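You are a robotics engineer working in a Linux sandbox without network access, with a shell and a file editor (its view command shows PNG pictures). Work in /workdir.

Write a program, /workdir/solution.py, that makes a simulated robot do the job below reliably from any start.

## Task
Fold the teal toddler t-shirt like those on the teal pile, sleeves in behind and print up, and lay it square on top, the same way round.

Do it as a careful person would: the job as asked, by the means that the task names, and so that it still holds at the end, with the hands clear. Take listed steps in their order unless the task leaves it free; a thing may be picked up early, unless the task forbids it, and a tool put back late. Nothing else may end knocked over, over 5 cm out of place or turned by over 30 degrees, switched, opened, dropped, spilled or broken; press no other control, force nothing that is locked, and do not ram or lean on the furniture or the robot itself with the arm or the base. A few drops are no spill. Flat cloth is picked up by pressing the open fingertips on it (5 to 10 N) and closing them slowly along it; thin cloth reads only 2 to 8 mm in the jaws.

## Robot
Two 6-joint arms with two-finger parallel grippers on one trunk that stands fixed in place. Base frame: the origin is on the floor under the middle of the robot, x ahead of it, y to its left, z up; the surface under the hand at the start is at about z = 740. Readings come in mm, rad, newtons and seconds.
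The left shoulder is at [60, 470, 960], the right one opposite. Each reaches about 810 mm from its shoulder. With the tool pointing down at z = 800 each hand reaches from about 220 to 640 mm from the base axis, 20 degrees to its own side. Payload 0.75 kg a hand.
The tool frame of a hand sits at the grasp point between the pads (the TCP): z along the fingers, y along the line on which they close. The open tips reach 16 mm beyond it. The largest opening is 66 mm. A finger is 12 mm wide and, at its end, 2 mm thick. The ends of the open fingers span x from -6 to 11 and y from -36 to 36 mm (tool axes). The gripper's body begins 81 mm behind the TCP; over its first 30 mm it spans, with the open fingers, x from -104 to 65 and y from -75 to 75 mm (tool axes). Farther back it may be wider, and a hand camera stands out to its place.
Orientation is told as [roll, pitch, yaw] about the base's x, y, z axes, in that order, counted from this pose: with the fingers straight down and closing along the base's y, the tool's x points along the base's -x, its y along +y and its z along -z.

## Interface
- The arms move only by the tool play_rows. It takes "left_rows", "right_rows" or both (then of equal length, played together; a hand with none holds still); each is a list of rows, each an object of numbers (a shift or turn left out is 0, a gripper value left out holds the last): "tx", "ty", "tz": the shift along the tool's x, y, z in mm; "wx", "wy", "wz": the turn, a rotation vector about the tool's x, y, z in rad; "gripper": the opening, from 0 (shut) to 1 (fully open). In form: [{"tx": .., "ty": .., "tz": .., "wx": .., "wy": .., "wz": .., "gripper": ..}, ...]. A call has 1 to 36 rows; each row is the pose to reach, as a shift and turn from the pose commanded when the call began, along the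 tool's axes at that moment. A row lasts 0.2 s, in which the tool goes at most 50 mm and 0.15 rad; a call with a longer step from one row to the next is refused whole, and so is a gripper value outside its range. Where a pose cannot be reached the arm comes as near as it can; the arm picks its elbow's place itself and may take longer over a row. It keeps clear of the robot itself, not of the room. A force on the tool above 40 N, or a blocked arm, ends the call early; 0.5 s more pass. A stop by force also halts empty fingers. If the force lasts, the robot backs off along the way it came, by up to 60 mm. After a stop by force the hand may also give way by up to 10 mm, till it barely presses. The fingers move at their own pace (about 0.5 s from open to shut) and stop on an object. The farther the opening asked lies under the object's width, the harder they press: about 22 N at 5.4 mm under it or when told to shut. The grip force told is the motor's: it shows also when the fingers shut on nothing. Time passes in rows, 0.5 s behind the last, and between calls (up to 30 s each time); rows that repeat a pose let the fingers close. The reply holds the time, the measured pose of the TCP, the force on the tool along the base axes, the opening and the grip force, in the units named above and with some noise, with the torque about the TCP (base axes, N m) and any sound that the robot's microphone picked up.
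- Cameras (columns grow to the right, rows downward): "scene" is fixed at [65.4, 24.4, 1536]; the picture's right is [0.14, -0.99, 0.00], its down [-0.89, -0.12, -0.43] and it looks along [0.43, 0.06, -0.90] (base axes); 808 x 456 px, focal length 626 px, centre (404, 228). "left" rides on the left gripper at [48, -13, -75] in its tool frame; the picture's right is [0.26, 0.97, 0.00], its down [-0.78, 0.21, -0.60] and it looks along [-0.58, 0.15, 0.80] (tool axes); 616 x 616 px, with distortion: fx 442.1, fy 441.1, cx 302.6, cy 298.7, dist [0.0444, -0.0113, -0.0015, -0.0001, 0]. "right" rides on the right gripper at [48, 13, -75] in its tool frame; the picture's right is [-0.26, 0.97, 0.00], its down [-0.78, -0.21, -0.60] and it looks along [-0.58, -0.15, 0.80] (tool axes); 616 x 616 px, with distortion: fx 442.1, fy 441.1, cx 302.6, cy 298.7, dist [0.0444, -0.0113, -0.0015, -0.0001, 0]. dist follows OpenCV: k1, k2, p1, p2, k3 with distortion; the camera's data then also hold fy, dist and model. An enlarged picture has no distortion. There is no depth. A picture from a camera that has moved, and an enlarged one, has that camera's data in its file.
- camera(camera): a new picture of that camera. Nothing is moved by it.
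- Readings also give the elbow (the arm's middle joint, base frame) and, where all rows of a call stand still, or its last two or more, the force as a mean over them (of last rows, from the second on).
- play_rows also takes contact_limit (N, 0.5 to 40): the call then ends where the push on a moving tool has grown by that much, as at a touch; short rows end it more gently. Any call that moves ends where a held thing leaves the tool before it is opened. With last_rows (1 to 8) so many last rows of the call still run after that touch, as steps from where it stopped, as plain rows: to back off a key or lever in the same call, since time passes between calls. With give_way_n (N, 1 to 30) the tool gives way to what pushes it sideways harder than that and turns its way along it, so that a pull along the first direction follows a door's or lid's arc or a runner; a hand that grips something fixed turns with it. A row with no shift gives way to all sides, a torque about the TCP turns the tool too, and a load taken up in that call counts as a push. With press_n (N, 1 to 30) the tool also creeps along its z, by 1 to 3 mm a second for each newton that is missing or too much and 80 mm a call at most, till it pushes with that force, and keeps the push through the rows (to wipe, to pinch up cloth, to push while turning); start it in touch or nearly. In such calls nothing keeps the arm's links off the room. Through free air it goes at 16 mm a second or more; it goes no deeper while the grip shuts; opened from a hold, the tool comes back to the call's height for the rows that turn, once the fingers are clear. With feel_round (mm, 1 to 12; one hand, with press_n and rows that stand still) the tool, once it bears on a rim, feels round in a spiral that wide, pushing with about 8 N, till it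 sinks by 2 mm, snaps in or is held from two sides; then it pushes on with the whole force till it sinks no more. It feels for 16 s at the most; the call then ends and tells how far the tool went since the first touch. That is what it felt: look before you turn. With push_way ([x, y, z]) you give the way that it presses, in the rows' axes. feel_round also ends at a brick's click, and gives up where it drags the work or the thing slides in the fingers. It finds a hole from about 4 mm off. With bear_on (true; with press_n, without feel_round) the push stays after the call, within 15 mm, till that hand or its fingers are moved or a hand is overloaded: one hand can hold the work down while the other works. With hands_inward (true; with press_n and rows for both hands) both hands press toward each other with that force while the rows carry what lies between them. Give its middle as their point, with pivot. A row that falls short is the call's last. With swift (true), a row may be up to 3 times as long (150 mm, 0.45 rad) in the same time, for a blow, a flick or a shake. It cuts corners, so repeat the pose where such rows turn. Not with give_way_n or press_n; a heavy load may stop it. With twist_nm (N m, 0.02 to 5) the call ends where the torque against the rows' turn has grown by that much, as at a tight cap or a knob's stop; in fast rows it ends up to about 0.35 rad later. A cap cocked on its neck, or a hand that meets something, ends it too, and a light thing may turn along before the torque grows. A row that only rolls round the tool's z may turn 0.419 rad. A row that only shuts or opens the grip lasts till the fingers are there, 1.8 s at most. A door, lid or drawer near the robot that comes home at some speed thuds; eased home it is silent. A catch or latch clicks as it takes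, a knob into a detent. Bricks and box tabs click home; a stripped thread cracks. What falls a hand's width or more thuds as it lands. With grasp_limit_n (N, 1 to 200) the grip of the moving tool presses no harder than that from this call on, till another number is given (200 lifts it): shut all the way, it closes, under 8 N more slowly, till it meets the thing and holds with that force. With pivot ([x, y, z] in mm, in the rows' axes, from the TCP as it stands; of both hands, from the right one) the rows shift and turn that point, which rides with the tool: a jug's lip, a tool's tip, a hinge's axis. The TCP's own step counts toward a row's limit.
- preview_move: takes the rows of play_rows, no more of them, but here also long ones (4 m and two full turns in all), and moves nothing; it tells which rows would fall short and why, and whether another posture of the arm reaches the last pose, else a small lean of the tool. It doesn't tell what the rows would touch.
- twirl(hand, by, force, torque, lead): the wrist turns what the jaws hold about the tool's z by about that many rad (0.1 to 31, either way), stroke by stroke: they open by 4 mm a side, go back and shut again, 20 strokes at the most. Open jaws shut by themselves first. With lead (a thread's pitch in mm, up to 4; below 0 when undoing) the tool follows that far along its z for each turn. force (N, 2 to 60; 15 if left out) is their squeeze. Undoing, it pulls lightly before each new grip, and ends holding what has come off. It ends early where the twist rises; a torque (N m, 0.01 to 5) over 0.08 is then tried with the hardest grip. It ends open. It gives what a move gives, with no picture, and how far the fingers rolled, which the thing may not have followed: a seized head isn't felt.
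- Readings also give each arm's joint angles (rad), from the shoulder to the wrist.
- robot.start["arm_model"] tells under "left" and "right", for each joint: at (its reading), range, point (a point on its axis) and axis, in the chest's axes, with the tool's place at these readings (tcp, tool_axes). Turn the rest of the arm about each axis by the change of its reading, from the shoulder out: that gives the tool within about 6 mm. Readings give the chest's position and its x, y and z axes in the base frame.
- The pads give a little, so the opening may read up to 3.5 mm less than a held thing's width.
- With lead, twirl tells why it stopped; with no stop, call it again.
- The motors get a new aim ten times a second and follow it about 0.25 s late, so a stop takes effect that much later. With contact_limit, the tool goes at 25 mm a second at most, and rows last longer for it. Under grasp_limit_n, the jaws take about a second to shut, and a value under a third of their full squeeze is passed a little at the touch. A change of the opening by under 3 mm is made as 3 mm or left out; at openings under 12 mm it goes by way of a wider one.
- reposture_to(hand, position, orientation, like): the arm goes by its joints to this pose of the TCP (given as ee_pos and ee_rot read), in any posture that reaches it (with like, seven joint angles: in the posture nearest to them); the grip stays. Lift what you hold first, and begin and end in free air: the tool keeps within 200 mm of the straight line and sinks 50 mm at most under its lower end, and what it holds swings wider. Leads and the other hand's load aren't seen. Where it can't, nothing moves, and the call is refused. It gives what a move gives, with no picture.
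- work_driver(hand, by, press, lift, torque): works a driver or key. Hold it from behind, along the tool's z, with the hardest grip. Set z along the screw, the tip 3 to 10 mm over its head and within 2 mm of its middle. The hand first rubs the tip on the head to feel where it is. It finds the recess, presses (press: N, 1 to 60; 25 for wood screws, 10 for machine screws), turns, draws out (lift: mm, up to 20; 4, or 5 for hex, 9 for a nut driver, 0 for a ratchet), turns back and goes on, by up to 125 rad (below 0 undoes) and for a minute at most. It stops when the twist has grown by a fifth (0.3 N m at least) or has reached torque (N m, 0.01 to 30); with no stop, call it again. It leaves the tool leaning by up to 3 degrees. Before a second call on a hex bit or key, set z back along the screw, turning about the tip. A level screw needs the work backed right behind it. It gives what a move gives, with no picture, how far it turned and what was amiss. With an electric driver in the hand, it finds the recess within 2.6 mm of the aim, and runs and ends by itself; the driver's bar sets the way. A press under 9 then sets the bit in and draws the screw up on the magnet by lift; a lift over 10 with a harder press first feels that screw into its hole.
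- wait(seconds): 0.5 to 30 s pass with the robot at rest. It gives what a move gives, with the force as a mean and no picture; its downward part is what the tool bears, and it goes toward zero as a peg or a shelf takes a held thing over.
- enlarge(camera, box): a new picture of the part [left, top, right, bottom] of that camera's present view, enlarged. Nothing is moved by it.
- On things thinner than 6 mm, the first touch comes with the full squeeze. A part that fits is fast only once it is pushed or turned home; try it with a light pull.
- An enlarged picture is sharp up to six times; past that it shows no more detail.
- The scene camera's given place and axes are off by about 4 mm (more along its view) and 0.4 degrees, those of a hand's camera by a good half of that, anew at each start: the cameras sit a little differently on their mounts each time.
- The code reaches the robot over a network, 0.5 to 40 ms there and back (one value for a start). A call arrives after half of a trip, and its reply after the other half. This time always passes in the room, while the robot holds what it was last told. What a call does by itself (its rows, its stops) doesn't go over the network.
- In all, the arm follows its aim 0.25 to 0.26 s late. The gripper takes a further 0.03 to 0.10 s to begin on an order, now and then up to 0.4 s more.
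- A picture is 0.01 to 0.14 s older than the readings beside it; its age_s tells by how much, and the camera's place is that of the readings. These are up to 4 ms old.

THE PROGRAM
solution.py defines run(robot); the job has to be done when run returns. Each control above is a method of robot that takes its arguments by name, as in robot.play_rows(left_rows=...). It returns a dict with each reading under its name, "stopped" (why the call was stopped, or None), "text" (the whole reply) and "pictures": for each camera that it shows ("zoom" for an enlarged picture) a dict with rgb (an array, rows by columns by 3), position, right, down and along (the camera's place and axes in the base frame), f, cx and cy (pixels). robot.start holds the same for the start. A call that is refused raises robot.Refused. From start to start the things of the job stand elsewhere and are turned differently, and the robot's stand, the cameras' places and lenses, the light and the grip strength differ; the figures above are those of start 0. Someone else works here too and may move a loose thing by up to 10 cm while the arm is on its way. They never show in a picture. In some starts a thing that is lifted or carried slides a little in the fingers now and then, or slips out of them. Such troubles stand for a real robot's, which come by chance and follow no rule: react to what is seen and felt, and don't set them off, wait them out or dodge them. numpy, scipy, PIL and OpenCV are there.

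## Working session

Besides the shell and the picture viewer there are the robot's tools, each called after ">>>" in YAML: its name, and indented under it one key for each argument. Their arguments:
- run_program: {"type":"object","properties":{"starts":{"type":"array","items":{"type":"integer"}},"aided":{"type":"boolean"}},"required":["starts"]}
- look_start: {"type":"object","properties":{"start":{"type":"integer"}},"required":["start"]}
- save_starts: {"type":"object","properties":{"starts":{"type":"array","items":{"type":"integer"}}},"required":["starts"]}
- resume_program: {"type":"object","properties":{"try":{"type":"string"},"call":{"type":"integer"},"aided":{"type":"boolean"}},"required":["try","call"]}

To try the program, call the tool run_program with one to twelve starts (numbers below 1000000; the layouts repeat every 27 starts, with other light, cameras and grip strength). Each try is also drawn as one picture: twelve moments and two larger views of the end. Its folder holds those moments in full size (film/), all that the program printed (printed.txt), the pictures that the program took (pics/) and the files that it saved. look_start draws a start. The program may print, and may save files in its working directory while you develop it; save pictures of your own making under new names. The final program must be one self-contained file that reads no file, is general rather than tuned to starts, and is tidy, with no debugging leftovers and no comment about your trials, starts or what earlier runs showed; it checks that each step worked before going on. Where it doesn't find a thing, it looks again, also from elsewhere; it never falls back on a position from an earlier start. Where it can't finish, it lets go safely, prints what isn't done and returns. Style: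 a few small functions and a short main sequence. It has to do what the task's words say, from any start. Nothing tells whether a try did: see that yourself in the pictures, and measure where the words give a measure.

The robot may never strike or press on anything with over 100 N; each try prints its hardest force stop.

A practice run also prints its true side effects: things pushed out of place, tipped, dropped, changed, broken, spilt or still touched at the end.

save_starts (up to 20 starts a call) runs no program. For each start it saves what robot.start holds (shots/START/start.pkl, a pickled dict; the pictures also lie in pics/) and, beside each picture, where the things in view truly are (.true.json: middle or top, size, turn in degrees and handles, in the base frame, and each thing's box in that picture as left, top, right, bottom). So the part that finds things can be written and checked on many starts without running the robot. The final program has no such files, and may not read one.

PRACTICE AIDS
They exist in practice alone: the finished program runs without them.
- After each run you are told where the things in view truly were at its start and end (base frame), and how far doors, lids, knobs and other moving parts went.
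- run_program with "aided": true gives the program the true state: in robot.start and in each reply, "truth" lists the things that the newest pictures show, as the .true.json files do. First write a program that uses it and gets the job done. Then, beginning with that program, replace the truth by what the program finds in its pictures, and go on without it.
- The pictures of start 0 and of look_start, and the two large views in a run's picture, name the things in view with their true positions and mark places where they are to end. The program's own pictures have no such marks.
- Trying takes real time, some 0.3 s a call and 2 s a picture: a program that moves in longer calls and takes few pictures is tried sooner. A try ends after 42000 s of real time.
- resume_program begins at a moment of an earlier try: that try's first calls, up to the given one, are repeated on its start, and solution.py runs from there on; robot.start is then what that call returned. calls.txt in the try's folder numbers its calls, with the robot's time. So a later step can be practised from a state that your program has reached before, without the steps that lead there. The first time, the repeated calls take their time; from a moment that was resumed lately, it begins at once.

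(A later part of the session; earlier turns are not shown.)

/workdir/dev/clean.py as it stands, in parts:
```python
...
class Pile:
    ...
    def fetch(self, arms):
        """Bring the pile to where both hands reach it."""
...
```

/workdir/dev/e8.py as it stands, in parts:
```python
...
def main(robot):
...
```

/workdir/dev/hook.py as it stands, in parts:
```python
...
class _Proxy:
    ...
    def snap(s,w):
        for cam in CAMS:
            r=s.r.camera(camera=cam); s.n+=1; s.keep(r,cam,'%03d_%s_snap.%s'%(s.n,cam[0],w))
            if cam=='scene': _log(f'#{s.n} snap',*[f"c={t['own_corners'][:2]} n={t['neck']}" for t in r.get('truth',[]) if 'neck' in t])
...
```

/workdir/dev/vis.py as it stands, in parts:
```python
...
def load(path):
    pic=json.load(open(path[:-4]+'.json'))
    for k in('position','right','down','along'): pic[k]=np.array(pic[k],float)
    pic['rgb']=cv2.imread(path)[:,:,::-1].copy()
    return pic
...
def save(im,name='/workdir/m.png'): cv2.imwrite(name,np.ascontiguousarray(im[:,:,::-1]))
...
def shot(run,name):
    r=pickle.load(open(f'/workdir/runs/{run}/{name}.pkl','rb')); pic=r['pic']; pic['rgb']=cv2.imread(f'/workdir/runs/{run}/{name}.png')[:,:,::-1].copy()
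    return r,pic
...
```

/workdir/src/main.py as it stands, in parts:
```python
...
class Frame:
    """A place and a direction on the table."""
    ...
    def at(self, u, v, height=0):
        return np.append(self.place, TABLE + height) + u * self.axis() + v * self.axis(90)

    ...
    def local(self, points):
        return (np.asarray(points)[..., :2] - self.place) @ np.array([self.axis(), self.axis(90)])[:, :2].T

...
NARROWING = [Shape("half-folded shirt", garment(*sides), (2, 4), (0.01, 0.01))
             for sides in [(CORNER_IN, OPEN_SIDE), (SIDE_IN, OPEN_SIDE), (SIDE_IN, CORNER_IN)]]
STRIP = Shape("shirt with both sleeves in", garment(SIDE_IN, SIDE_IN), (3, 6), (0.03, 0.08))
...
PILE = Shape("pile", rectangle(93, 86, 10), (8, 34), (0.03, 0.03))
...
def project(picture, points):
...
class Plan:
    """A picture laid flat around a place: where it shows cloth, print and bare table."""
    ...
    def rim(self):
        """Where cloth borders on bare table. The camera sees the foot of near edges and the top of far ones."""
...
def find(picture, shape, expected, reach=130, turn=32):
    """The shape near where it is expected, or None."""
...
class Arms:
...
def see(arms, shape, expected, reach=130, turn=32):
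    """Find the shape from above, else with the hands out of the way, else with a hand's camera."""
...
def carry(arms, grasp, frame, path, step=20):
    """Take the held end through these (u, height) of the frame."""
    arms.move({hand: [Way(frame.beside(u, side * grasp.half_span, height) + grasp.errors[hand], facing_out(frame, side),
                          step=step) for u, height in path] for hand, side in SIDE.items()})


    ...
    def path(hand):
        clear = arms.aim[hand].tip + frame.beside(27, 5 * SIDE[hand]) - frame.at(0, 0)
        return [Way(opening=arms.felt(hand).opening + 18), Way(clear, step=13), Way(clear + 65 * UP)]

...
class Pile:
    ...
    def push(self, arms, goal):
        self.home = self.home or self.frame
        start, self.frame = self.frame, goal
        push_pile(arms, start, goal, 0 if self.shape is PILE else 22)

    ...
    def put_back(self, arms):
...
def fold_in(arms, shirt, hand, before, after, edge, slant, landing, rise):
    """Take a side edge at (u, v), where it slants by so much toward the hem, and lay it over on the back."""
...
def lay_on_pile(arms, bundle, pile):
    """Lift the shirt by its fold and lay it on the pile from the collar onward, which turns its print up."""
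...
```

View /workdir/m.png

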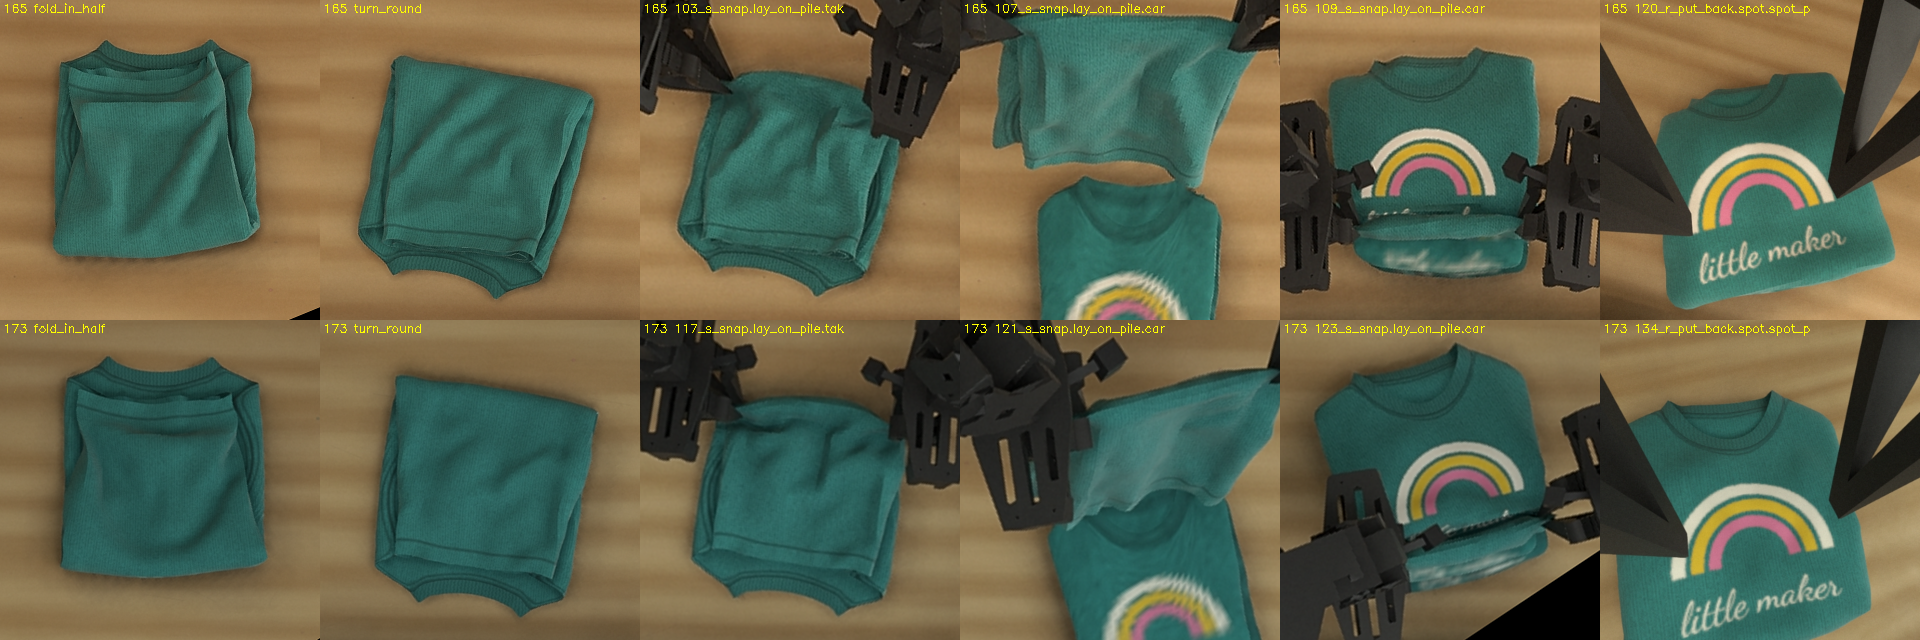

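```bash
cd /workdir; for s in 162 163 164 165 166 167 168 169 170 171 172 173; do echo == $s; grep -E "fold_(corner|sleeve).fold_in.pinch [LR]" runs/032_start$s/log.txt | awk '{ $1="";$2=""; print }' | sed 's/.fold_in.pinch//' | awk '{l=$0; if (l ~ /g=[0-9]\.[0-9]\//) print prev " || " l; prev=l}' | cut -c1-200; done; grep -B3 -A3 stopped runs/032_start162/log.txt | cut -c1-250
```

```text
== 162
  fold_corner L [273 151 731] e=[ 5 -3 8] F=[ 0 2 14] g=33.5/1 ||   fold_corner L [273 134 731] e=[ 6 -1 9] F=[-5 12 11] g=4.0/19
  fold_sleeve L [518 204 727] e=[ 0 0 12] F=[-16 9 16] g=35.6/4 ||   fold_sleeve L [526 189 727] e=[ 6 0 12] F=[-15 10 12] g=2.9/20
  fold_corner R [ 261 -118 729] e=[ 4 4 11] F=[-2 -4 17] g=33.8/2 ||   fold_corner R [ 262 -101 729] e=[ 5 3 11] F=[ -4 -11 11] g=2.9/6
  fold_sleeve R [ 477 -186 727] e=[ 0 -1 13] F=[-13 -9 15] g=35.6/4 ||   fold_sleeve R [ 488 -173 727] e=[ 5 1 13] F=[-11 -9 9] g=2.5/13
== 163
  fold_corner L [277 155 731] e=[ 4 -5 11] F=[ 2 -1 14] g=34.2/0 ||   fold_corner L [277 138 731] e=[ 5 -2 11] F=[-6 12 14] g=2.4/26
== 164
  fold_corner L [293 157 733] e=[ 5 -2 8] F=[ 1 1 12] g=34.3/1 ||   fold_corner L [292 140 733] e=[5 0 9] F=[-6 11 9] g=2.4/30
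  fold_sleeve L [529 209 727] e=[ 4 -6 14] F=[ 0 -1 16] g=34.6/2 ||   fold_sleeve L [537 194 727] e=[ 6 0 14] F=[-16 11 13] g=5.9/3
  fold_corner R [ 271 -118 729] e=[ 3 3 12] F=[ 1 -3 19] g=35.9/2 ||   fold_corner R [ 272 -101 729] e=[ 5 2 11] F=[ -4 -11 12] g=2.4/21
  fold_sleeve R [ 481 -191 732] e=[-2 1 8] F=[-11 -7 14] g=34.8/5 ||   fold_sleeve R [ 492 -178 732] e=[2 2 8] F=[-11 -8 8] g=3.2/34
== 165
  fold_corner L [272 136 730] e=[ 4 -4 10] F=[ 0 2 12] g=34.3/1 ||   fold_corner L [272 119 730] e=[ 4 -2 9] F=[-5 12 10] g=2.4/16
  fold_sleeve L [509 202 727] e=[ 2 -3 13] F=[-6 4 13] g=34.7/2 ||   fold_sleeve L [518 188 727] e=[ 4 -1 12] F=[-14 11 10] g=2.7/21
  fold_corner R [ 271 -144 733] e=[4 3 7] F=[ 1 -1 11] g=34.3/1 ||   fold_corner R [ 270 -127 733] e=[4 1 7] F=[ -5 -11 8] g=2.4/26
  fold_sleeve R [ 494 -195 727] e=[ 3 2 13] F=[ 1 0 19] g=34.3/4 ||   fold_sleeve R [ 504 -181 727] e=[ 5 1 13] F=[-13 -10 11] g=2.4/34
== 166
  fold_corner L [269 161 734] e=[ 4 -5 8] F=[ 0 0 12] g=35.1/0 ||   fold_corner L [269 144 734] e=[6 0 8] F=[-5 12 11] g=2.3/27
  fold_sleeve L [507 215 727] e=[ 4 -4 15] F=[-2 0 16] g=35.1/2 ||   fold_sleeve L [516 200 727] e=[ 6 -1 15] F=[-15 10 13] g=2.9/25
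  fold_corner R [ 262 -120 732] e=[ 5 4 11] F=[-3 -5 13] g=34.8/0 ||   fold_corner R [ 262 -103 732] e=[ 7 2 12] F=[ -4 -12 14] g=2.6/24
  fold_sleeve R [ 491 -185 727] e=[ 4 4 16] F=[-12 -8 14] g=35.4/0 ||   fold_sleeve R [ 501 -171 727] e=[ 6 3 17] F=[-14 -11 13] g=2.3/33
== 167
  fold_corner L [277 157 733] e=[ 7 -4 10] F=[ 2 -1 11] g=33.1/0 ||   fold_corner L [276 141 733] e=[ 6 -1 10] F=[-4 11 13] g=2.3/33
  fold_sleeve L [518 209 727] e=[ 4 -5 15] F=[-9 6 14] g=33.8/0 ||   fold_sleeve L [527 194 727] e=[ 6 -1 16] F=[-14 10 12] g=2.3/29
  fold_corner R [ 262 -118 732] e=[ 5 5 11] F=[-2 -4 12] g=33.4/0 ||   fold_corner R [ 263 -101 732] e=[ 5 2 12] F=[ -5 -13 13] g=2.3/31
  fold_sleeve R [ 487 -183 727] e=[ 4 3 15] F=[-13 -9 15] g=35.0/0 ||   fold_sleeve R [ 497 -169 727] e=[ 6 3 16] F=[-15 -11 14] g=1.9/31
== 168
  fold_corner L [272 139 730] e=[ 5 -4 11] F=[ 0 2 16] g=35.8/1 ||   fold_corner L [271 122 730] e=[ 5 -3 11] F=[-4 11 11] g=3.1/15
  fold_sleeve L [509 198 727] e=[ 2 -4 14] F=[-12 7 16] g=34.9/4 ||   fold_sleeve L [517 184 727] e=[ 6 -3 14] F=[-2 3 10] g=3.4/21
  fold_corner R [ 263 -142 733] e=[4 4 8] F=[ 3 1 10] g=33.4/0 ||   fold_corner R [ 263 -125 733] e=[4 1 8] F=[ -4 -12 9] g=3.6/20
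  fold_sleeve R [ 488 -203 732] e=[0 0 9] F=[-14 -9 15] g=36.5/4 ||   fold_sleeve R [ 498 -189 732] e=[3 1 9] F=[-14 -10 9] g=2.6/19
== 169
  fold_corner L [278 159 734] e=[ 5 -3 8] F=[-1 3 12] g=33.7/0 ||   fold_corner L [277 142 734] e=[7 0 9] F=[-5 11 13] g=3.1/26
== 170
  fold_corner L [278 169 731] e=[ 1 -5 9] F=[-3 2 13] g=33.6/1 ||   fold_corner L [277 152 731] e=[ 4 -3 8] F=[-5 9 9] g=2.3/9
  fold_sleeve L [514 209 727] e=[ 2 -6 13] F=[-13 7 17] g=34.5/4 ||   fold_sleeve L [522 195 727] e=[ 5 -2 12] F=[-11 8 11] g=2.6/11
  fold_corner R [ 264 -122 732] e=[1 0 9] F=[ -7 -13 15] g=33.9/2 ||   fold_corner R [ 265 -105 732] e=[4 2 9] F=[ -4 -13 11] g=2.6/21
  fold_sleeve R [ 489 -188 727] e=[ 0 1 14] F=[-21 -14 19] g=35.1/4 ||   fold_sleeve R [ 499 -175 727] e=[ 5 2 14] F=[-10 -8 14] g=2.6/18
== 171
  fold_corner L [278 167 734] e=[ 3 -4 10] F=[-3 1 18] g=35.7/2 ||   fold_corner L [277 150 734] e=[ 4 9 10] F=[-11 26 27] g=0.0/24
== 172
  fold_corner L [267 142 730] e=[ 4 -2 8] F=[-2 4 16] g=33.7/2 ||   fold_corner L [267 125 730] e=[ 5 -2 8] F=[-4 11 8] g=2.4/7
  fold_sleeve L [504 206 727] e=[ 1 -5 12] F=[-15 7 18] g=34.5/5 ||   fold_sleeve L [513 192 727] e=[ 5 0 11] F=[-13 10 7] g=2.8/10
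  fold_corner R [ 273 -149 733] e=[2 1 9] F=[-5 -6 14] g=35.4/2 ||   fold_corner R [ 273 -132 733] e=[ 7 1 10] F=[ -6 -11 13] g=2.4/33
  fold_sleeve R [ 497 -201 732] e=[ 2 4 10] F=[-1 1 16] g=34.1/4 ||   fold_sleeve R [ 506 -187 732] e=[ 5 0 10] F=[-13 -10 10] g=2.5/28
== 173
  fold_corner L [277 168 734] e=[ 5 -2 8] F=[-1 0 18] g=33.7/1 ||   fold_corner L [277 151 734] e=[8 0 8] F=[-4 10 11] g=2.5/19
  fold_sleeve L [513 211 727] e=[ 5 -1 15] F=[-9 6 17] g=35.0/4 ||   fold_sleeve L [521 197 727] e=[ 8 0 15] F=[-13 10 12] g=3.7/9
  fold_corner R [ 268 -118 732] e=[ 4 1 10] F=[-4 -8 11] g=33.7/0 ||   fold_corner R [ 269 -101 732] e=[ 6 2 11] F=[ -4 -11 11] g=2.2/20
  fold_sleeve R [ 501 -192 727] e=[ 3 2 15] F=[-10 -7 14] g=35.6/1 ||   fold_sleeve R [ 511 -178 727] e=[ 6 2 15] F=[-14 -10 13] g=3.0/16
#49 pic right fold_sleeve.fold_in.pinch
   edge -5.6
#50 t=67.0 fold_sleeve.fold_in.pinch R [ 483 -191  727] e=[ 0  1 13] F=[-16 -12  19] g=35.6/4  
TROUBLE fold_sleeve.fold_in.pinch stopped in row 2 (right hand): the force on the tool passed its limit at 40 N (the readings are from after the stop); the commanded pose is now the measured one
#51 t=67.8 fold_sleeve.fold_in.pinch R [ 493 -178  727] e=[-10 -12  13] F=[0 1 1] g=21.2/0 stopped in row 2 (right hand): the force on the tool passed its limit at 40 N (the readings are from after the stop); the commanded pose is now the measured on
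#52 t=70.2 let_go L [340 400 950] e=[ 0 -1 -2] F=[ 2 -1  1] g=29.5/0 R [ 483 -189  890] e=[ -3  -2 -17] F=[ 0  0 -6] g=30.2/0  
#54 pic scene fold_sleeve.fold_in.see teal t:[445.0, -9.0, 746.0],None c=[[272.0, -5.0, 753.0], [274.0, 43.0, 756.0]] n=[623.0, -6.0, 742.0] folded:[376.0, -301.0, 770.0],-104.0 folded:[381.0, -298.0, 750.0],-107.0
   find half-folded shirt [1.   0.99] exp [527.   8.] -5 -> [524.   5.] -7.2 size [387. 315.]
```

```bash
cd /workdir; cat dev/dry2.py; cat dev/build.sh; cat dev/ed.py; cat dev/vis.py | head -50
```

```text
import sys; sys.path.insert(0,'/workdir/dev')
from kin import Check
exec(open('/workdir/dev/clean.py').read())
import pickle
L={0:(236,116,-8,377,-301,-14),1:(228,58,2,320,-409,-4),2:(249,50,-2,424,-363,11),3:(230,-40,-4,339,-520,29),4:(237,18,3,357,-430,-2),5:(234,72,-6,454,-430,9),6:(210,6,-9,439,-407,28),7:(260,71,18,421,-275,32),8:(218,102,-11,368,-359,4),9:(248,148,-22,463,-377,20),10:(252,-24,20,440,-383,16),11:(232,106,3,446,-387,-6),12:(214,-91,11,394,-474,-3),13:(255,14,0,333,-415,15),
 20:(260,5,-22,470,-520,-20),21:(260,75,22,340,-270,-20),22:(262,-140,22,470,-500,32),23:(255,220,-22,400,-290,0)}
def where():
    f=sys._getframe(2); n=[]
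    while f:
        c=f.f_code.co_name
        if c not in('attempt','run','move','play','fold_and_stack') and c[0]!='<': n.append(c)
        f=f.f_back
    return '.'.join(n[::-1])
class R:
    Refused=KeyError
    def __init__(s,k): s.start=pickle.load(open(f'/workdir/shots/{k%14}/start.pkl','rb'))
def play(s,plan):
    w=where(); S.t+=.5+.2*len(plan); S.n+=1
    for ways in plan:
        for h,q in ways.items():
            r=row(s.aim[h],q); assert np.linalg.norm([r['tx'],r['ty'],r['tz']])<50 and np.linalg.norm([r['wx'],r['wy'],r['wz']])<.15
        s.aim.update(ways); [S.c.note(h+' lean',-np.degrees(np.arccos(min(1,-a.axes[2,2])))+40,f'{S.n}{w}') for h,a in ways.items()]; S.c.row({h:(a.tip,a.axes) for h,a in s.aim.items()},f'{S.n}{w}')
_felt=Arms.felt; Arms.felt=lambda s,h:s.aim[h]._replace(tip=s.aim[h].tip-14*UP,opening=max(s.aim[h].opening,3)) if hasattr(s,'aim') else _felt(s,h)
Arms.play=play; Arms.picture=lambda s,c:None; Arms.lag=lambda s,h:np.array([0,0,-10. if s.aim[h].tip[2]<748 else 0])
Arms.pressing=lambda s,h:12; check_held=lambda *a:None; edge_offset=lambda *a:0; find_collar=lambda *a:None
class Plan:
    def __init__(s,*a): pass
    def rim(s): pass
def find(p,shape,e,*a):
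    if shape in(PILE,FULL_PILE) if 0 else shape.name.startswith('pile'):
        if not S.p: e=Frame(S.l[3:5],S.l[5]); S.p=1
    elif not S.s: e=Frame(Frame(S.l[:2],S.l[2]).at(287,0),S.l[2]); S.s=1
    return Found(e,np.ones(2),None,np.tile(e.at(-40,0)[:2],(999,1)))
class S: pass
for a in sys.argv[1:]: exec(a)
for k,l in L.items():
    S.l=l; S.t=S.n=S.p=S.s=0; S.c=Check(); run(R(k))
    print(k,round(S.t),{k:v for k,v in S.c.worst.items() if v[0]<(15 if 'table' in k or 'plate' in k else 14 if 'q5min' in k else 2 if 'q2' in k else 4.7)})
#!/bin/bash
# build.sh [variant file]: with an argument, a dev build
cd /workdir
cp src/main.py dev/clean.py
if [ -n "$1" ]; then cat dev/clean.py dev/hook.py $1 > solution.py; else cp dev/clean.py solution.py; fi
python3 -m py_compile solution.py && wc -l dev/clean.py
class Ed:
    def __init__(s,p='/workdir/src/main.py'): s.p=p; s.s=open(p).read()
    def rep(s,a,b):
        assert a in s.s,a
        s.s=s.s.replace(a,b)
    def span(s,a,b,new):
        i=s.s.index(a); s.s=s.s[:i]+new+s.s[s.s.index(b,i+1):]
    def save(s): open(s.p,'w').write(s.s)
import numpy as np, cv2, json
def load(path):
    pic=json.load(open(path[:-4]+'.json'))
    for k in('position','right','down','along'): pic[k]=np.array(pic[k],float)
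    pic['rgb']=cv2.imread(path)[:,:,::-1].copy()
    return pic
def project(pic,P):
    d=np.asarray(P,float)-pic['position']
    z=np.maximum(d@pic['along'],1e-3); x=d@pic['right']/z; y=d@pic['down']/z
    if 'dist' in pic:
        k1,k2,p1,p2,k3=pic['dist']; r=np.minimum(x*x+y*y,2.5); s=1+k1*r+k2*r*r+k3*r**3
        x,y=x*s+2*p1*x*y+p2*(r+2*x*x),y*s+p1*(r+2*y*y)+2*p2*x*y
    return np.stack([pic['cx']+pic['f']*x,pic['cy']+pic.get('fy',pic['f'])*y],-1)
def top(pic,z=742,x=(720,140),y=(450,-680),res=1):
    X,Y=np.meshgrid(np.arange(x[0],x[1],-res),np.arange(y[0],y[1],-res),indexing='ij')
    uv=project(pic,np.stack([X,Y,np.full(X.shape,z)],-1)).astype(np.float32)-0.5
    return cv2.remap(pic['rgb'],uv[...,0],uv[...,1],cv2.INTER_CUBIC)
def local(pic,o,yaw,z=742,u=(450,-50),v=(260,-260),res=1,grid=True):
    U,V=np.meshgrid(np.arange(u[0],u[1],-res),np.arange(v[0],v[1],-res),indexing='ij')
    c,s=np.cos(yaw),np.sin(yaw)
    uv=project(pic,np.stack([o[0]+c*U-s*V,o[1]+s*U+c*V,np.full(U.shape,z)],-1)).astype(np.float32)-0.5
    im=cv2.remap(pic['rgb'],uv[...,0],uv[...,1],cv2.INTER_CUBIC)
    if grid:
        for a in range(-500,500,50):
            r=int((u[0]-a)/res); q=int((v[0]-a)/res)
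            cv2.line(im,(0,r),(8,r),(255,255,0),1); cv2.putText(im,str(a),(10,r+4),0,0.35,(255,255,0))
            cv2.line(im,(q,0),(q,8),(255,255,0),1); cv2.putText(im,str(a),(q-10,20),0,0.35,(255,255,0))
        for a in(-90,0,90):
            q=int((v[0]-a)/res); im[::4,q]=(255,0,255)
    return im
def save(im,name='/workdir/m.png'): cv2.imwrite(name,np.ascontiguousarray(im[:,:,::-1]))
import pickle
from scipy.optimize import least_squares
from scipy.spatial.transform import Rotation as Rot
def shot(run,name):
    r=pickle.load(open(f'/workdir/runs/{run}/{name}.pkl','rb')); pic=r['pic']; pic['rgb']=cv2.imread(f'/workdir/runs/{run}/{name}.png')[:,:,::-1].copy()
    return r,pic
def axes(pic):
    A=np.stack([pic['right'],pic['down'],pic['along']],1); u,_,v=np.linalg.svd(A); return u@v
def rays(pic,uv):
    K=np.array([[pic['f'],0,pic['cx']],[0,pic.get('fy',pic['f']),pic['cy']],[0,0,1]])
    n=cv2.undistortPoints(np.asarray(uv,float).reshape(-1,1,2),K,np.asarray(pic.get('dist',np.zeros(5)),float)).reshape(-1,2)
    return np.c_[n,np.ones(len(n))]
def masks(rgb):
    f=cv2.GaussianBlur(rgb.astype(np.float32),(0,0),1.0); R,G,B=f[...,0],f[...,1],f[...,2]
    t=(G-R)/(G+R+8); w=(R-B)/(R+B+8)
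    return t,w
def edge_points(pic,n=400):
    t,w=masks(pic['rgb']); teal=(t>0.10).astype(np.uint8); wood=((w>0.13)&(t<0)).astype(np.uint8)
    teal=cv2.morphologyEx(teal,cv2.MORPH_OPEN,np.ones((3,3)))
```

```bash
cd /workdir; cat > dev/o1.py <<'E'
import sys,glob,os; sys.path.insert(0,'/workdir/dev')
from vis import shot,save
exec(open('/workdir/src/main.py').read())
Plan.match=lambda s,*a:(1,1)
run=sys.argv[1]; ims=[]
for pat,k,shape in [('*s_fold_corner.fold_in.see',1,NARROWING[0]),('*s_fold_sleeve.fold_in.see',1,NARROWING[1]),('*s_fold_corner.fold_in.see',3,NARROWING[2]),('*s_fold_sleeve.fold_in.see',-1,STRIP)]:
    im=np.zeros((900,1040,3),np.uint8); px=lambda p:(int(520-2*p[1]),int(260-2*p[0]))
    for a in range(-300,300,50): cv2.line(im,px((a,-260)),px((a,260)),(40,40,40)); cv2.line(im,px((130,a)),px((-320,a)),(40,40,40)); cv2.putText(im,str(a),px((a,255)),0,.6,(200,200,200))
    for d in sorted(glob.glob(f'runs/{run}_start*')):
        m=sorted(glob.glob(f'{d}/{pat}.pkl'))
        if len(m)<=k or not m or (k!=1 and len(glob.glob(f'{d}/*s_fold_sleeve*see.pkl'))<4): continue
        r,p=shot(os.path.basename(d),os.path.basename(m[k])[:-4]); p={a:np.asarray(b) for a,b in p.items()}
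        f=find(p,shape,Frame((540,0),0))
        c=tuple(int(x) for x in np.random.randint(80,255,3))
        for q in f.frame.local(f.rim.points): cv2.circle(im,px(q),1,c,-1)
    cv2.polylines(im,[np.array([px(q) for q in shape.outline])],True,(255,255,255),1); ims.append(im)
save(np.vstack([np.hstack(ims[:2]),np.hstack(ims[2:])]))
E
python3 dev/o1.py 032
```

```text
(no output)
```

View /workdir/m.png

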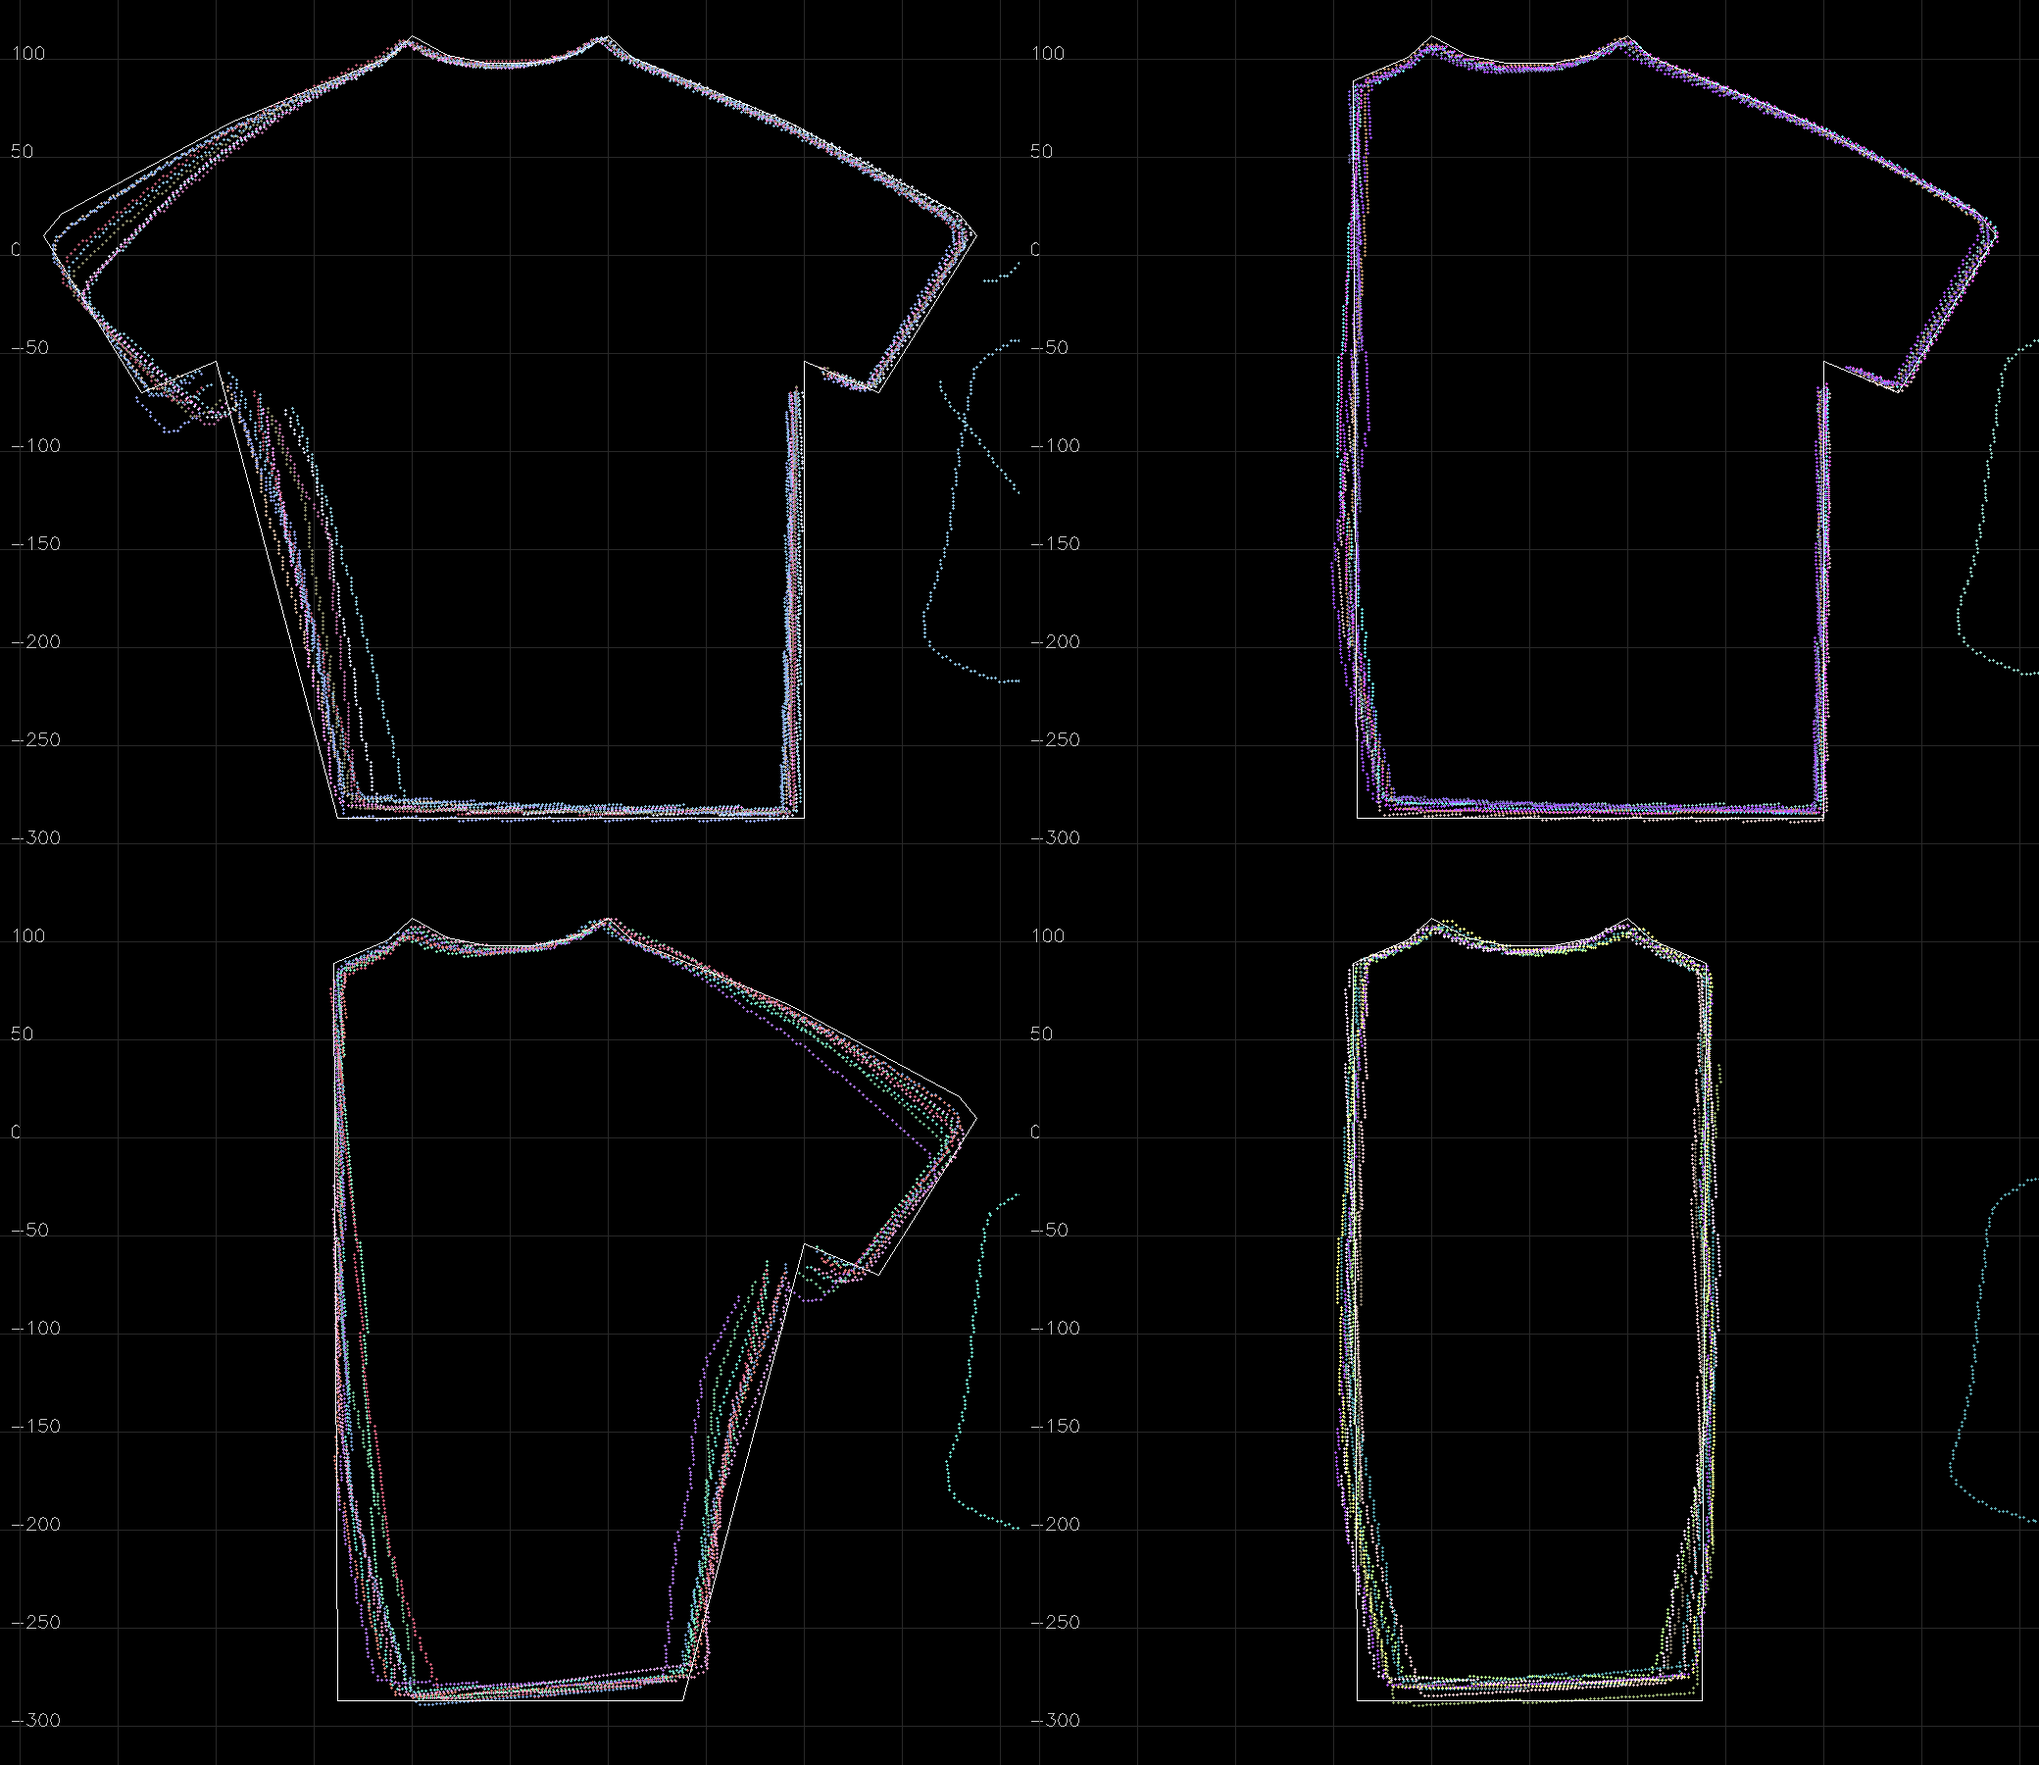

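```bash
cd /workdir; cp src/main.py dev/main_032.py; cat > dev/o2.py <<'E'
import sys,glob,os; sys.path.insert(0,'/workdir/dev')
from vis import shot,save
exec(open('/workdir/dev/main_032.py').read())
def light(p,frame,h):
    span=np.arange(-75,76,1.5); P=np.array([[frame.at(u+10,v,h) for v in span] for u in span])
    c,r=(np.float32(x-.5) for x in project(p,P)); im=cv2.remap(cv2.GaussianBlur(p['rgb'].astype(np.float32),(0,0),1),c,r,cv2.INTER_LINEAR)
    R,G,B=im.transpose(2,0,1); teal=(G-R)/(G+R+8)>.1; m=~teal&(R>np.median(G[teal]))
    q=frame.local(P[m]); top=np.percentile(q[:,0],98); return top,q[q[:,0]>top-25,1].mean(),m.sum()
for d in sorted(glob.glob('runs/032_start*')+glob.glob('runs/028_start*')):
    a=sorted(glob.glob(d+'/*s_lay_on_pile.see.pkl'))
    if not a or not glob.glob(d+'/*_s_lay_on_pile.pkl'): continue
    G=lambda f:(lambda r,p:(r,{a:np.asarray(b) for a,b in p.items()}))(*shot(os.path.basename(d),os.path.basename(f)[:-4]))
    r,p=G(a[-1]); t=find(p,PILE,Frame((350,-140),5)); t=t and t.frame
    if not t: continue
    tp=[x for x in r['truth'] if 'folded' in x['name']][0]; T=Frame(tp['centre'],tp['yaw']+90)
    out=f"{d[-3:]} pile err {T.local(t.place).round()} {t.yaw-T.yaw:.1f} piletop {np.round(light(p,t,41))}"
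    for f in sorted(glob.glob(d+'/*snap.lay_on_pile.carry.pkl'))[-1:]+glob.glob(d+'/*_s_lay_on_pile.pkl'):
        r,p=G(f); s=[x for x in r['truth'] if 'neck' in x][0]
        out+=f" | top {np.round(light(p,t,58))} neck {T.local(s['neck']).round()} mid {T.local(s['centre']).round()}"
    print(out, s.get('size'))
print(s)
E
python3 dev/o2.py; grep -c "put_back.push.push_pile" runs/032*/log.txt
```

```text
108 pile err [11. -5.] -0.3 piletop [-7.000e+00  1.000e+00  2.212e+03] | top [-24. -41. 182.] neck [100. -14.] mid [8. 4.] | top [   9.    9. 2065.] neck [98. -4.] mid [5. 8.] None
109 pile err [1. 1.] 0.8 piletop [  83.  -25. 2345.] | top [ -4. -52. 167.] neck [18. 90.] mid [ 19. -20.] | top [  80.  -37. 1984.] neck [ 9. 92.] mid [ 21. -19.] None
110 pile err [-5. -3.] 0.4 piletop [  81.  -58. 2309.] | top [  1. -43. 435.] neck [106. -18.] mid [-2. -3.] | top [  22.   -5. 2555.] neck [104.  -4.] mid [-8.  3.] None
112 pile err [ 1. -5.] 0.6 piletop [  82.  -66. 2374.] | top [  1. -46. 382.] neck [ 2. 85.] mid [ 12. -16.] | top [  80.  -60. 2448.] neck [-4. 87.] mid [  9. -15.] None
113 pile err [ 4. -5.] 0.9 piletop [  84.  -22. 2398.] | top [-17. -44.  43.] neck [26. 85.] mid [ 13. -11.] | top [  81.  -45. 2073.] neck [29. 84.] mid [ 13. -11.] None
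115 pile err [-6.  6.] 1.6 piletop [  79.  -69. 2244.] | top [  3. -56. 182.] neck [106.  -1.] mid [-13.   1.] | top [  19.    9. 2223.] neck [98.  3.] mid [-25.   3.] None
116 pile err [ 7. -4.] 0.5 piletop [  82.  -41. 2417.] | top [-12. -47.  97.] neck [106.   6.] mid [-5.  2.] | top [  16.   10. 2277.] neck [99. 14.] mid [-13.   6.] None
118 pile err [ -4. -11.] -0.2 piletop [-1.00e+00 -0.00e+00  2.22e+03] | top [ 10. -71. 158.] neck [ 89. -58.] mid [ 17. -20.] | top [  60.  -52. 1293.] neck [ 89. -59.] mid [ 18. -19.] None
162 pile err [-1. -2.] 0.6 piletop [  83.  -24. 2437.] | top [  33.   -6. 2050.] neck [107. -21.] mid [1. 2.] | top [  28.    7. 2517.] neck [106.  -1.] mid [-7. 11.] None
164 pile err [-2. -2.] -0.7 piletop [  -4.    0. 2311.] | top [  24.   -3. 2094.] neck [108. -15.] mid [ 8. -7.] | top [1.300e+01 1.000e+00 2.164e+03] neck [104.  -3.] mid [-1. -2.] None
165 pile err [-5.  2.] 0.4 piletop [  82.  -16. 2390.] | top [  31.   14. 2241.] neck [107.  18.] mid [2. 6.] | top [  34.   14. 2771.] neck [107.  17.] mid [1. 5.] None
166 pile err [-1. -4.] 0.0 piletop [  83.  -11. 2380.] | top [  30.    3. 2031.] neck [107.  -5.] mid [1. 4.] | top [  21.    7. 2316.] neck [105.   2.] mid [-7.  7.] None
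168 pile err [2. 7.] -0.0 piletop [  77.  -67. 2383.] | top [  22.   -3. 1981.] neck [102.   1.] mid [0. 6.] | top [  17.    0. 2376.] neck [95.  9.] mid [-6. 10.] None
170 pile err [-5. -7.] 0.1 piletop [  81.  -57. 2173.] | top [2.800e+01 1.000e+00 2.088e+03] neck [103. -10.] mid [-6.  2.] | top [  20.    6. 2148.] neck [98.  4.] mid [-13.   6.] None
172 pile err [-2. -5.] 0.4 piletop [  78.  -69. 2351.] | top [  11.  -15. 1395.] neck [ 92. -16.] mid [-7. -0.] | top [  11.   -8. 2164.] neck [ 91. -20.] mid [-9. -1.] None
173 pile err [-6. -8.] 3.4 piletop [   4.    3. 2191.] | top [  28.   -7. 2167.] neck [107.   5.] mid [-6. -2.] | top [  20.   -4. 2357.] neck [103.   4.] mid [-13.  -2.] None
{'name': 'teal toddler t-shirt', 'centre': [346.0, -143.0, 793.0], 'corners': [[241.0, -73.0, 791.0], [288.0, -246.0, 800.0], [465.0, -210.0, 773.0], [411.0, -21.0, 780.0]], 'top_z': 813.0, 'own_corners': [[399.0, -91.0, 787.0], [396.0, -199.0, 796.0], [400.0, -108.0, 792.0], [389.0, -138.0, 790.0]], 'lies_open': 0.34, 'neck': [458.0, -115.0, 780.0]}
runs/032_start162/log.txt:2
runs/032_start163/log.txt:0
runs/032_start164/log.txt:2
runs/032_start165/log.txt:2
runs/032_start166/log.txt:2
runs/032_start167/log.txt:0
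runs/032_start168/log.txt:2
runs/032_start169/log.txt:0
runs/032_start170/log.txt:2
runs/032_start171/log.txt:0
runs/032_start172/log.txt:2
runs/032_start173/log.txt:2
```

```bash
cd /workdir; cat > dev/fin.py <<'E'
"""fin.py RUNGLOB: the shirt's true box in the true frame of the pile's top shirt, when held / let go / at the end"""
import sys,glob,os,pickle,numpy as np
def loc(P,tp):
    a=np.radians(tp['yaw']+90); R=np.array([[np.cos(a),np.sin(a)],[-np.sin(a),np.cos(a)]]); return (np.array(P)[...,:2]-np.array(tp['centre'][:2]))@R.T
def box(s,tp):
    c=loc(s['corners'],tp); c=c[np.argsort(-c[:,0])]; far=c[:2][np.argsort(-c[:2,1])]; near=c[2:][np.argsort(-c[2:,1])]
    L=np.linalg.norm(far-near,axis=1).mean(); W=np.linalg.norm(far[0]-far[1]); d=(far-near).mean(0)
    return f"{L:.0f}x{W:.0f} yaw {np.degrees(np.arctan2(d[1],d[0])):3.0f} far {far[:,0].mean()-99.5:3.0f} near {-near[:,0].mean()-99.5:3.0f} L {(far[0,1]+near[0,1])/2-90:3.0f} R {-(far[1,1]+near[1,1])/2-90:3.0f} top {s['top_z']:.0f} neck {loc(s['neck'],tp).round()}"
for d in sorted(glob.glob(f'/workdir/runs/{sys.argv[1]}'),key=lambda s:int(s.split('start')[-1])):
    fs=sorted(glob.glob(d+'/[0-9]*.pkl')); out=[]; tp=None; first=None
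    for f in fs:
        r=pickle.load(open(f,'rb')); T=r.get('truth',[]); ps=[x for x in T if 'folded' in x['name']]; ss=[x for x in T if 'neck' in x]
        if ps: tp=max(ps,key=lambda x:x['centre'][2])
        if ss and ss[0]['centre'][2]>780 and ss[0]['top_z']<840 and ps:
            if any(k in f for k in sys.argv[2:]): out.append(f"  {os.path.basename(f)[:28]:28} pile {tp['centre']} {tp['yaw']+90:.0f} | {box(ss[0],tp)}")
    print(d.split('/')[-1]); print('\n'.join(out))
E
python3 dev/fin.py '032*' carry s_lay_on_pile.pkl put_back; python3 - <<'E'
import pickle
r=pickle.load(open('/workdir/runs/032_start173/118_s_lay_on_pile.see.pkl','rb')) if 0 else None
import glob
r=pickle.load(open(sorted(glob.glob('/workdir/runs/032_start173/*fetch.see.pkl'))[0],'rb')); print(r['truth'])
E
```

```text
032_start162
  132_s_snap.lay_on_pile.carry pile [359.0, -142.0, 770.0] 8 | 156x187 yaw  -3 far  -2 near -42 L   2 R  12 top 818 neck [107. -21.]
  136_s_lay_on_pile.pkl        pile [358.0, -142.0, 770.0] 8 | 171x189 yaw   0 far  -7 near -21 L  14 R  -3 top 817 neck [107.  -1.]
  139_r_put_back.spot.spot_pil pile [358.0, -142.0, 770.0] 8 | 171x189 yaw   0 far  -7 near -21 L  14 R  -3 top 817 neck [107.  -1.]
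  143_r_put_back.spot.spot_pil pile [365.0, -317.0, 770.0] -17 | 170x189 yaw   2 far  -8 near -21 L  12 R  -1 top 818 neck [108.   0.]
032_start163

032_start164
  124_s_snap.lay_on_pile.carry pile [369.0, -136.0, 770.0] 15 | 150x174 yaw  -2 far   1 near -50 L  -6 R   7 top 818 neck [108. -15.]
  128_s_lay_on_pile.pkl        pile [369.0, -136.0, 770.0] 15 | 167x179 yaw   1 far  -8 near -24 L   1 R   1 top 815 neck [104.  -3.]
  131_r_put_back.spot.spot_pil pile [369.0, -136.0, 770.0] 15 | 167x179 yaw   1 far  -8 near -24 L   1 R   1 top 815 neck [104.  -3.]
  135_r_put_back.spot.spot_pil pile [413.0, -365.0, 770.0] 7 | 171x178 yaw   3 far  -8 near -20 L  -4 R   2 top 815 neck [104.  -4.]
032_start165
  109_s_snap.lay_on_pile.carry pile [338.0, -146.0, 770.0] -2 | 157x193 yaw   5 far  -8 near -35 L  11 R  -1 top 817 neck [107.  18.]
  113_s_lay_on_pile.pkl        pile [338.0, -146.0, 770.0] -2 | 174x194 yaw   3 far  -7 near -18 L  10 R  -2 top 812 neck [107.  17.]
  116_r_put_back.spot.spot_pil pile [338.0, -146.0, 770.0] -2 | 174x194 yaw   3 far  -7 near -18 L  10 R  -2 top 812 neck [107.  17.]
  120_r_put_back.spot.spot_pil pile [338.0, -545.0, 770.0] 24 | 174x185 yaw   3 far  -6 near -19 L   5 R  -2 top 812 neck [108.  19.]
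032_start166
  122_s_snap.lay_on_pile.carry pile [349.0, -139.0, 770.0] 10 | 165x181 yaw   2 far  -2 near -31 L  -2 R   2 top 815 neck [107.  -5.]
  126_s_lay_on_pile.pkl        pile [349.0, -139.0, 770.0] 10 | 184x181 yaw   2 far  -8 near  -7 L   3 R  -5 top 812 neck [105.   2.]
  129_r_put_back.spot.spot_pil pile [357.0, -145.0, 750.0] 8 | 184x181 yaw   4 far -15 near  -0 L  10 R -12 top 812 neck [98. 13.]
  133_r_put_back.spot.spot_pil pile [372.0, -420.0, 750.0] -5 | 185x180 yaw   2 far -16 near   2 L  -1 R  -2 top 814 neck [97. -2.]
032_start167

032_start168
  131_s_snap.lay_on_pile.carry pile [353.0, -129.0, 770.0] 10 | 156x172 yaw   1 far -13 near -30 L -14 R   4 top 817 neck [95. -8.]
  135_s_lay_on_pile.pkl        pile [353.0, -129.0, 770.0] 10 | 173x182 yaw   2 far -21 near  -6 L  -8 R   3 top 818 neck [87.  1.]
  138_r_put_back.spot.spot_pil pile [353.0, -129.0, 770.0] 10 | 173x182 yaw   2 far -21 near  -6 L  -8 R   3 top 818 neck [87.  1.]
  142_r_put_back.spot.spot_pil pile [447.0, -389.0, 770.0] 24 | 173x182 yaw   2 far -21 near  -5 L  -9 R   4 top 818 neck [88.  0.]
032_start169

032_start170
  122_s_snap.lay_on_pile.carry pile [348.0, -141.0, 770.0] 10 | 160x172 yaw   1 far  -9 near -31 L   2 R   6 top 815 neck [104. -10.]
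  126_s_lay_on_pile.pkl        pile [348.0, -141.0, 770.0] 10 | 177x177 yaw   3 far -15 near  -7 L   5 R  -2 top 815 neck [99.  4.]
032_start171

032_start172
  126_s_snap.lay_on_pile.carry pile [356.0, -130.0, 770.0] 24 | 138x194 yaw  -1 far -24 near -37 L   3 R  16 top 823 neck [ 92. -16.]
  130_s_lay_on_pile.pkl        pile [356.0, -130.0, 770.0] 24 | 161x193 yaw  -2 far -26 near -12 L  -1 R  13 top 821 neck [ 91. -20.]
  133_r_put_back.spot.spot_pil pile [356.0, -130.0, 770.0] 24 | 161x193 yaw  -2 far -26 near -12 L  -1 R  13 top 821 neck [ 91. -20.]
  137_r_put_back.spot.spot_pil pile [442.0, -351.0, 770.0] 17 | 162x193 yaw  -2 far -25 near -13 L  -1 R  12 top 822 neck [ 91. -20.]
032_start173
  123_s_snap.lay_on_pile.carry pile [358.0, -139.0, 770.0] 11 | 156x186 yaw   4 far -10 near -34 L   3 R   3 top 820 neck [107.   5.]
  127_s_lay_on_pile.pkl        pile [358.0, -139.0, 770.0] 11 | 179x197 yaw   3 far -16 near  -4 L   6 R   1 top 813 neck [103.   4.]
[{'name': 'teal toddler t-shirt', 'centre': [365.0, 121.0, 750.0], 'corners': [[254.0, 48.0, 745.0], [430.0, 13.0, 747.0], [462.0, 199.0, 764.0], [287.0, 225.0, 747.0]], 'top_z': 769.0, 'own_corners': [[299.0, 140.0, 746.0], [298.0, 111.0, 748.0], [339.0, 159.0, 748.0], [350.0, 105.0, 751.0]], 'lies_open': 0.31, 'neck': [260.0, 134.0, 742.0]}, {'name': 'folded teal t-shirt', 'centre': [365.0, -141.0, 770.0], 'size': [180.0, 199.0, 20.0], 'yaw': -63.0, 'tilt': 0, 'foot_top_z': [760.0, 781.0]}, {'name': 'folded teal t-shirt', 'centre': [376.0, -145.0, 750.0], 'size': [180.0, 199.0, 20.0], 'yaw': -67.0, 'tilt': 0, 'foot_top_z': [737.0, 762.0]}]
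```

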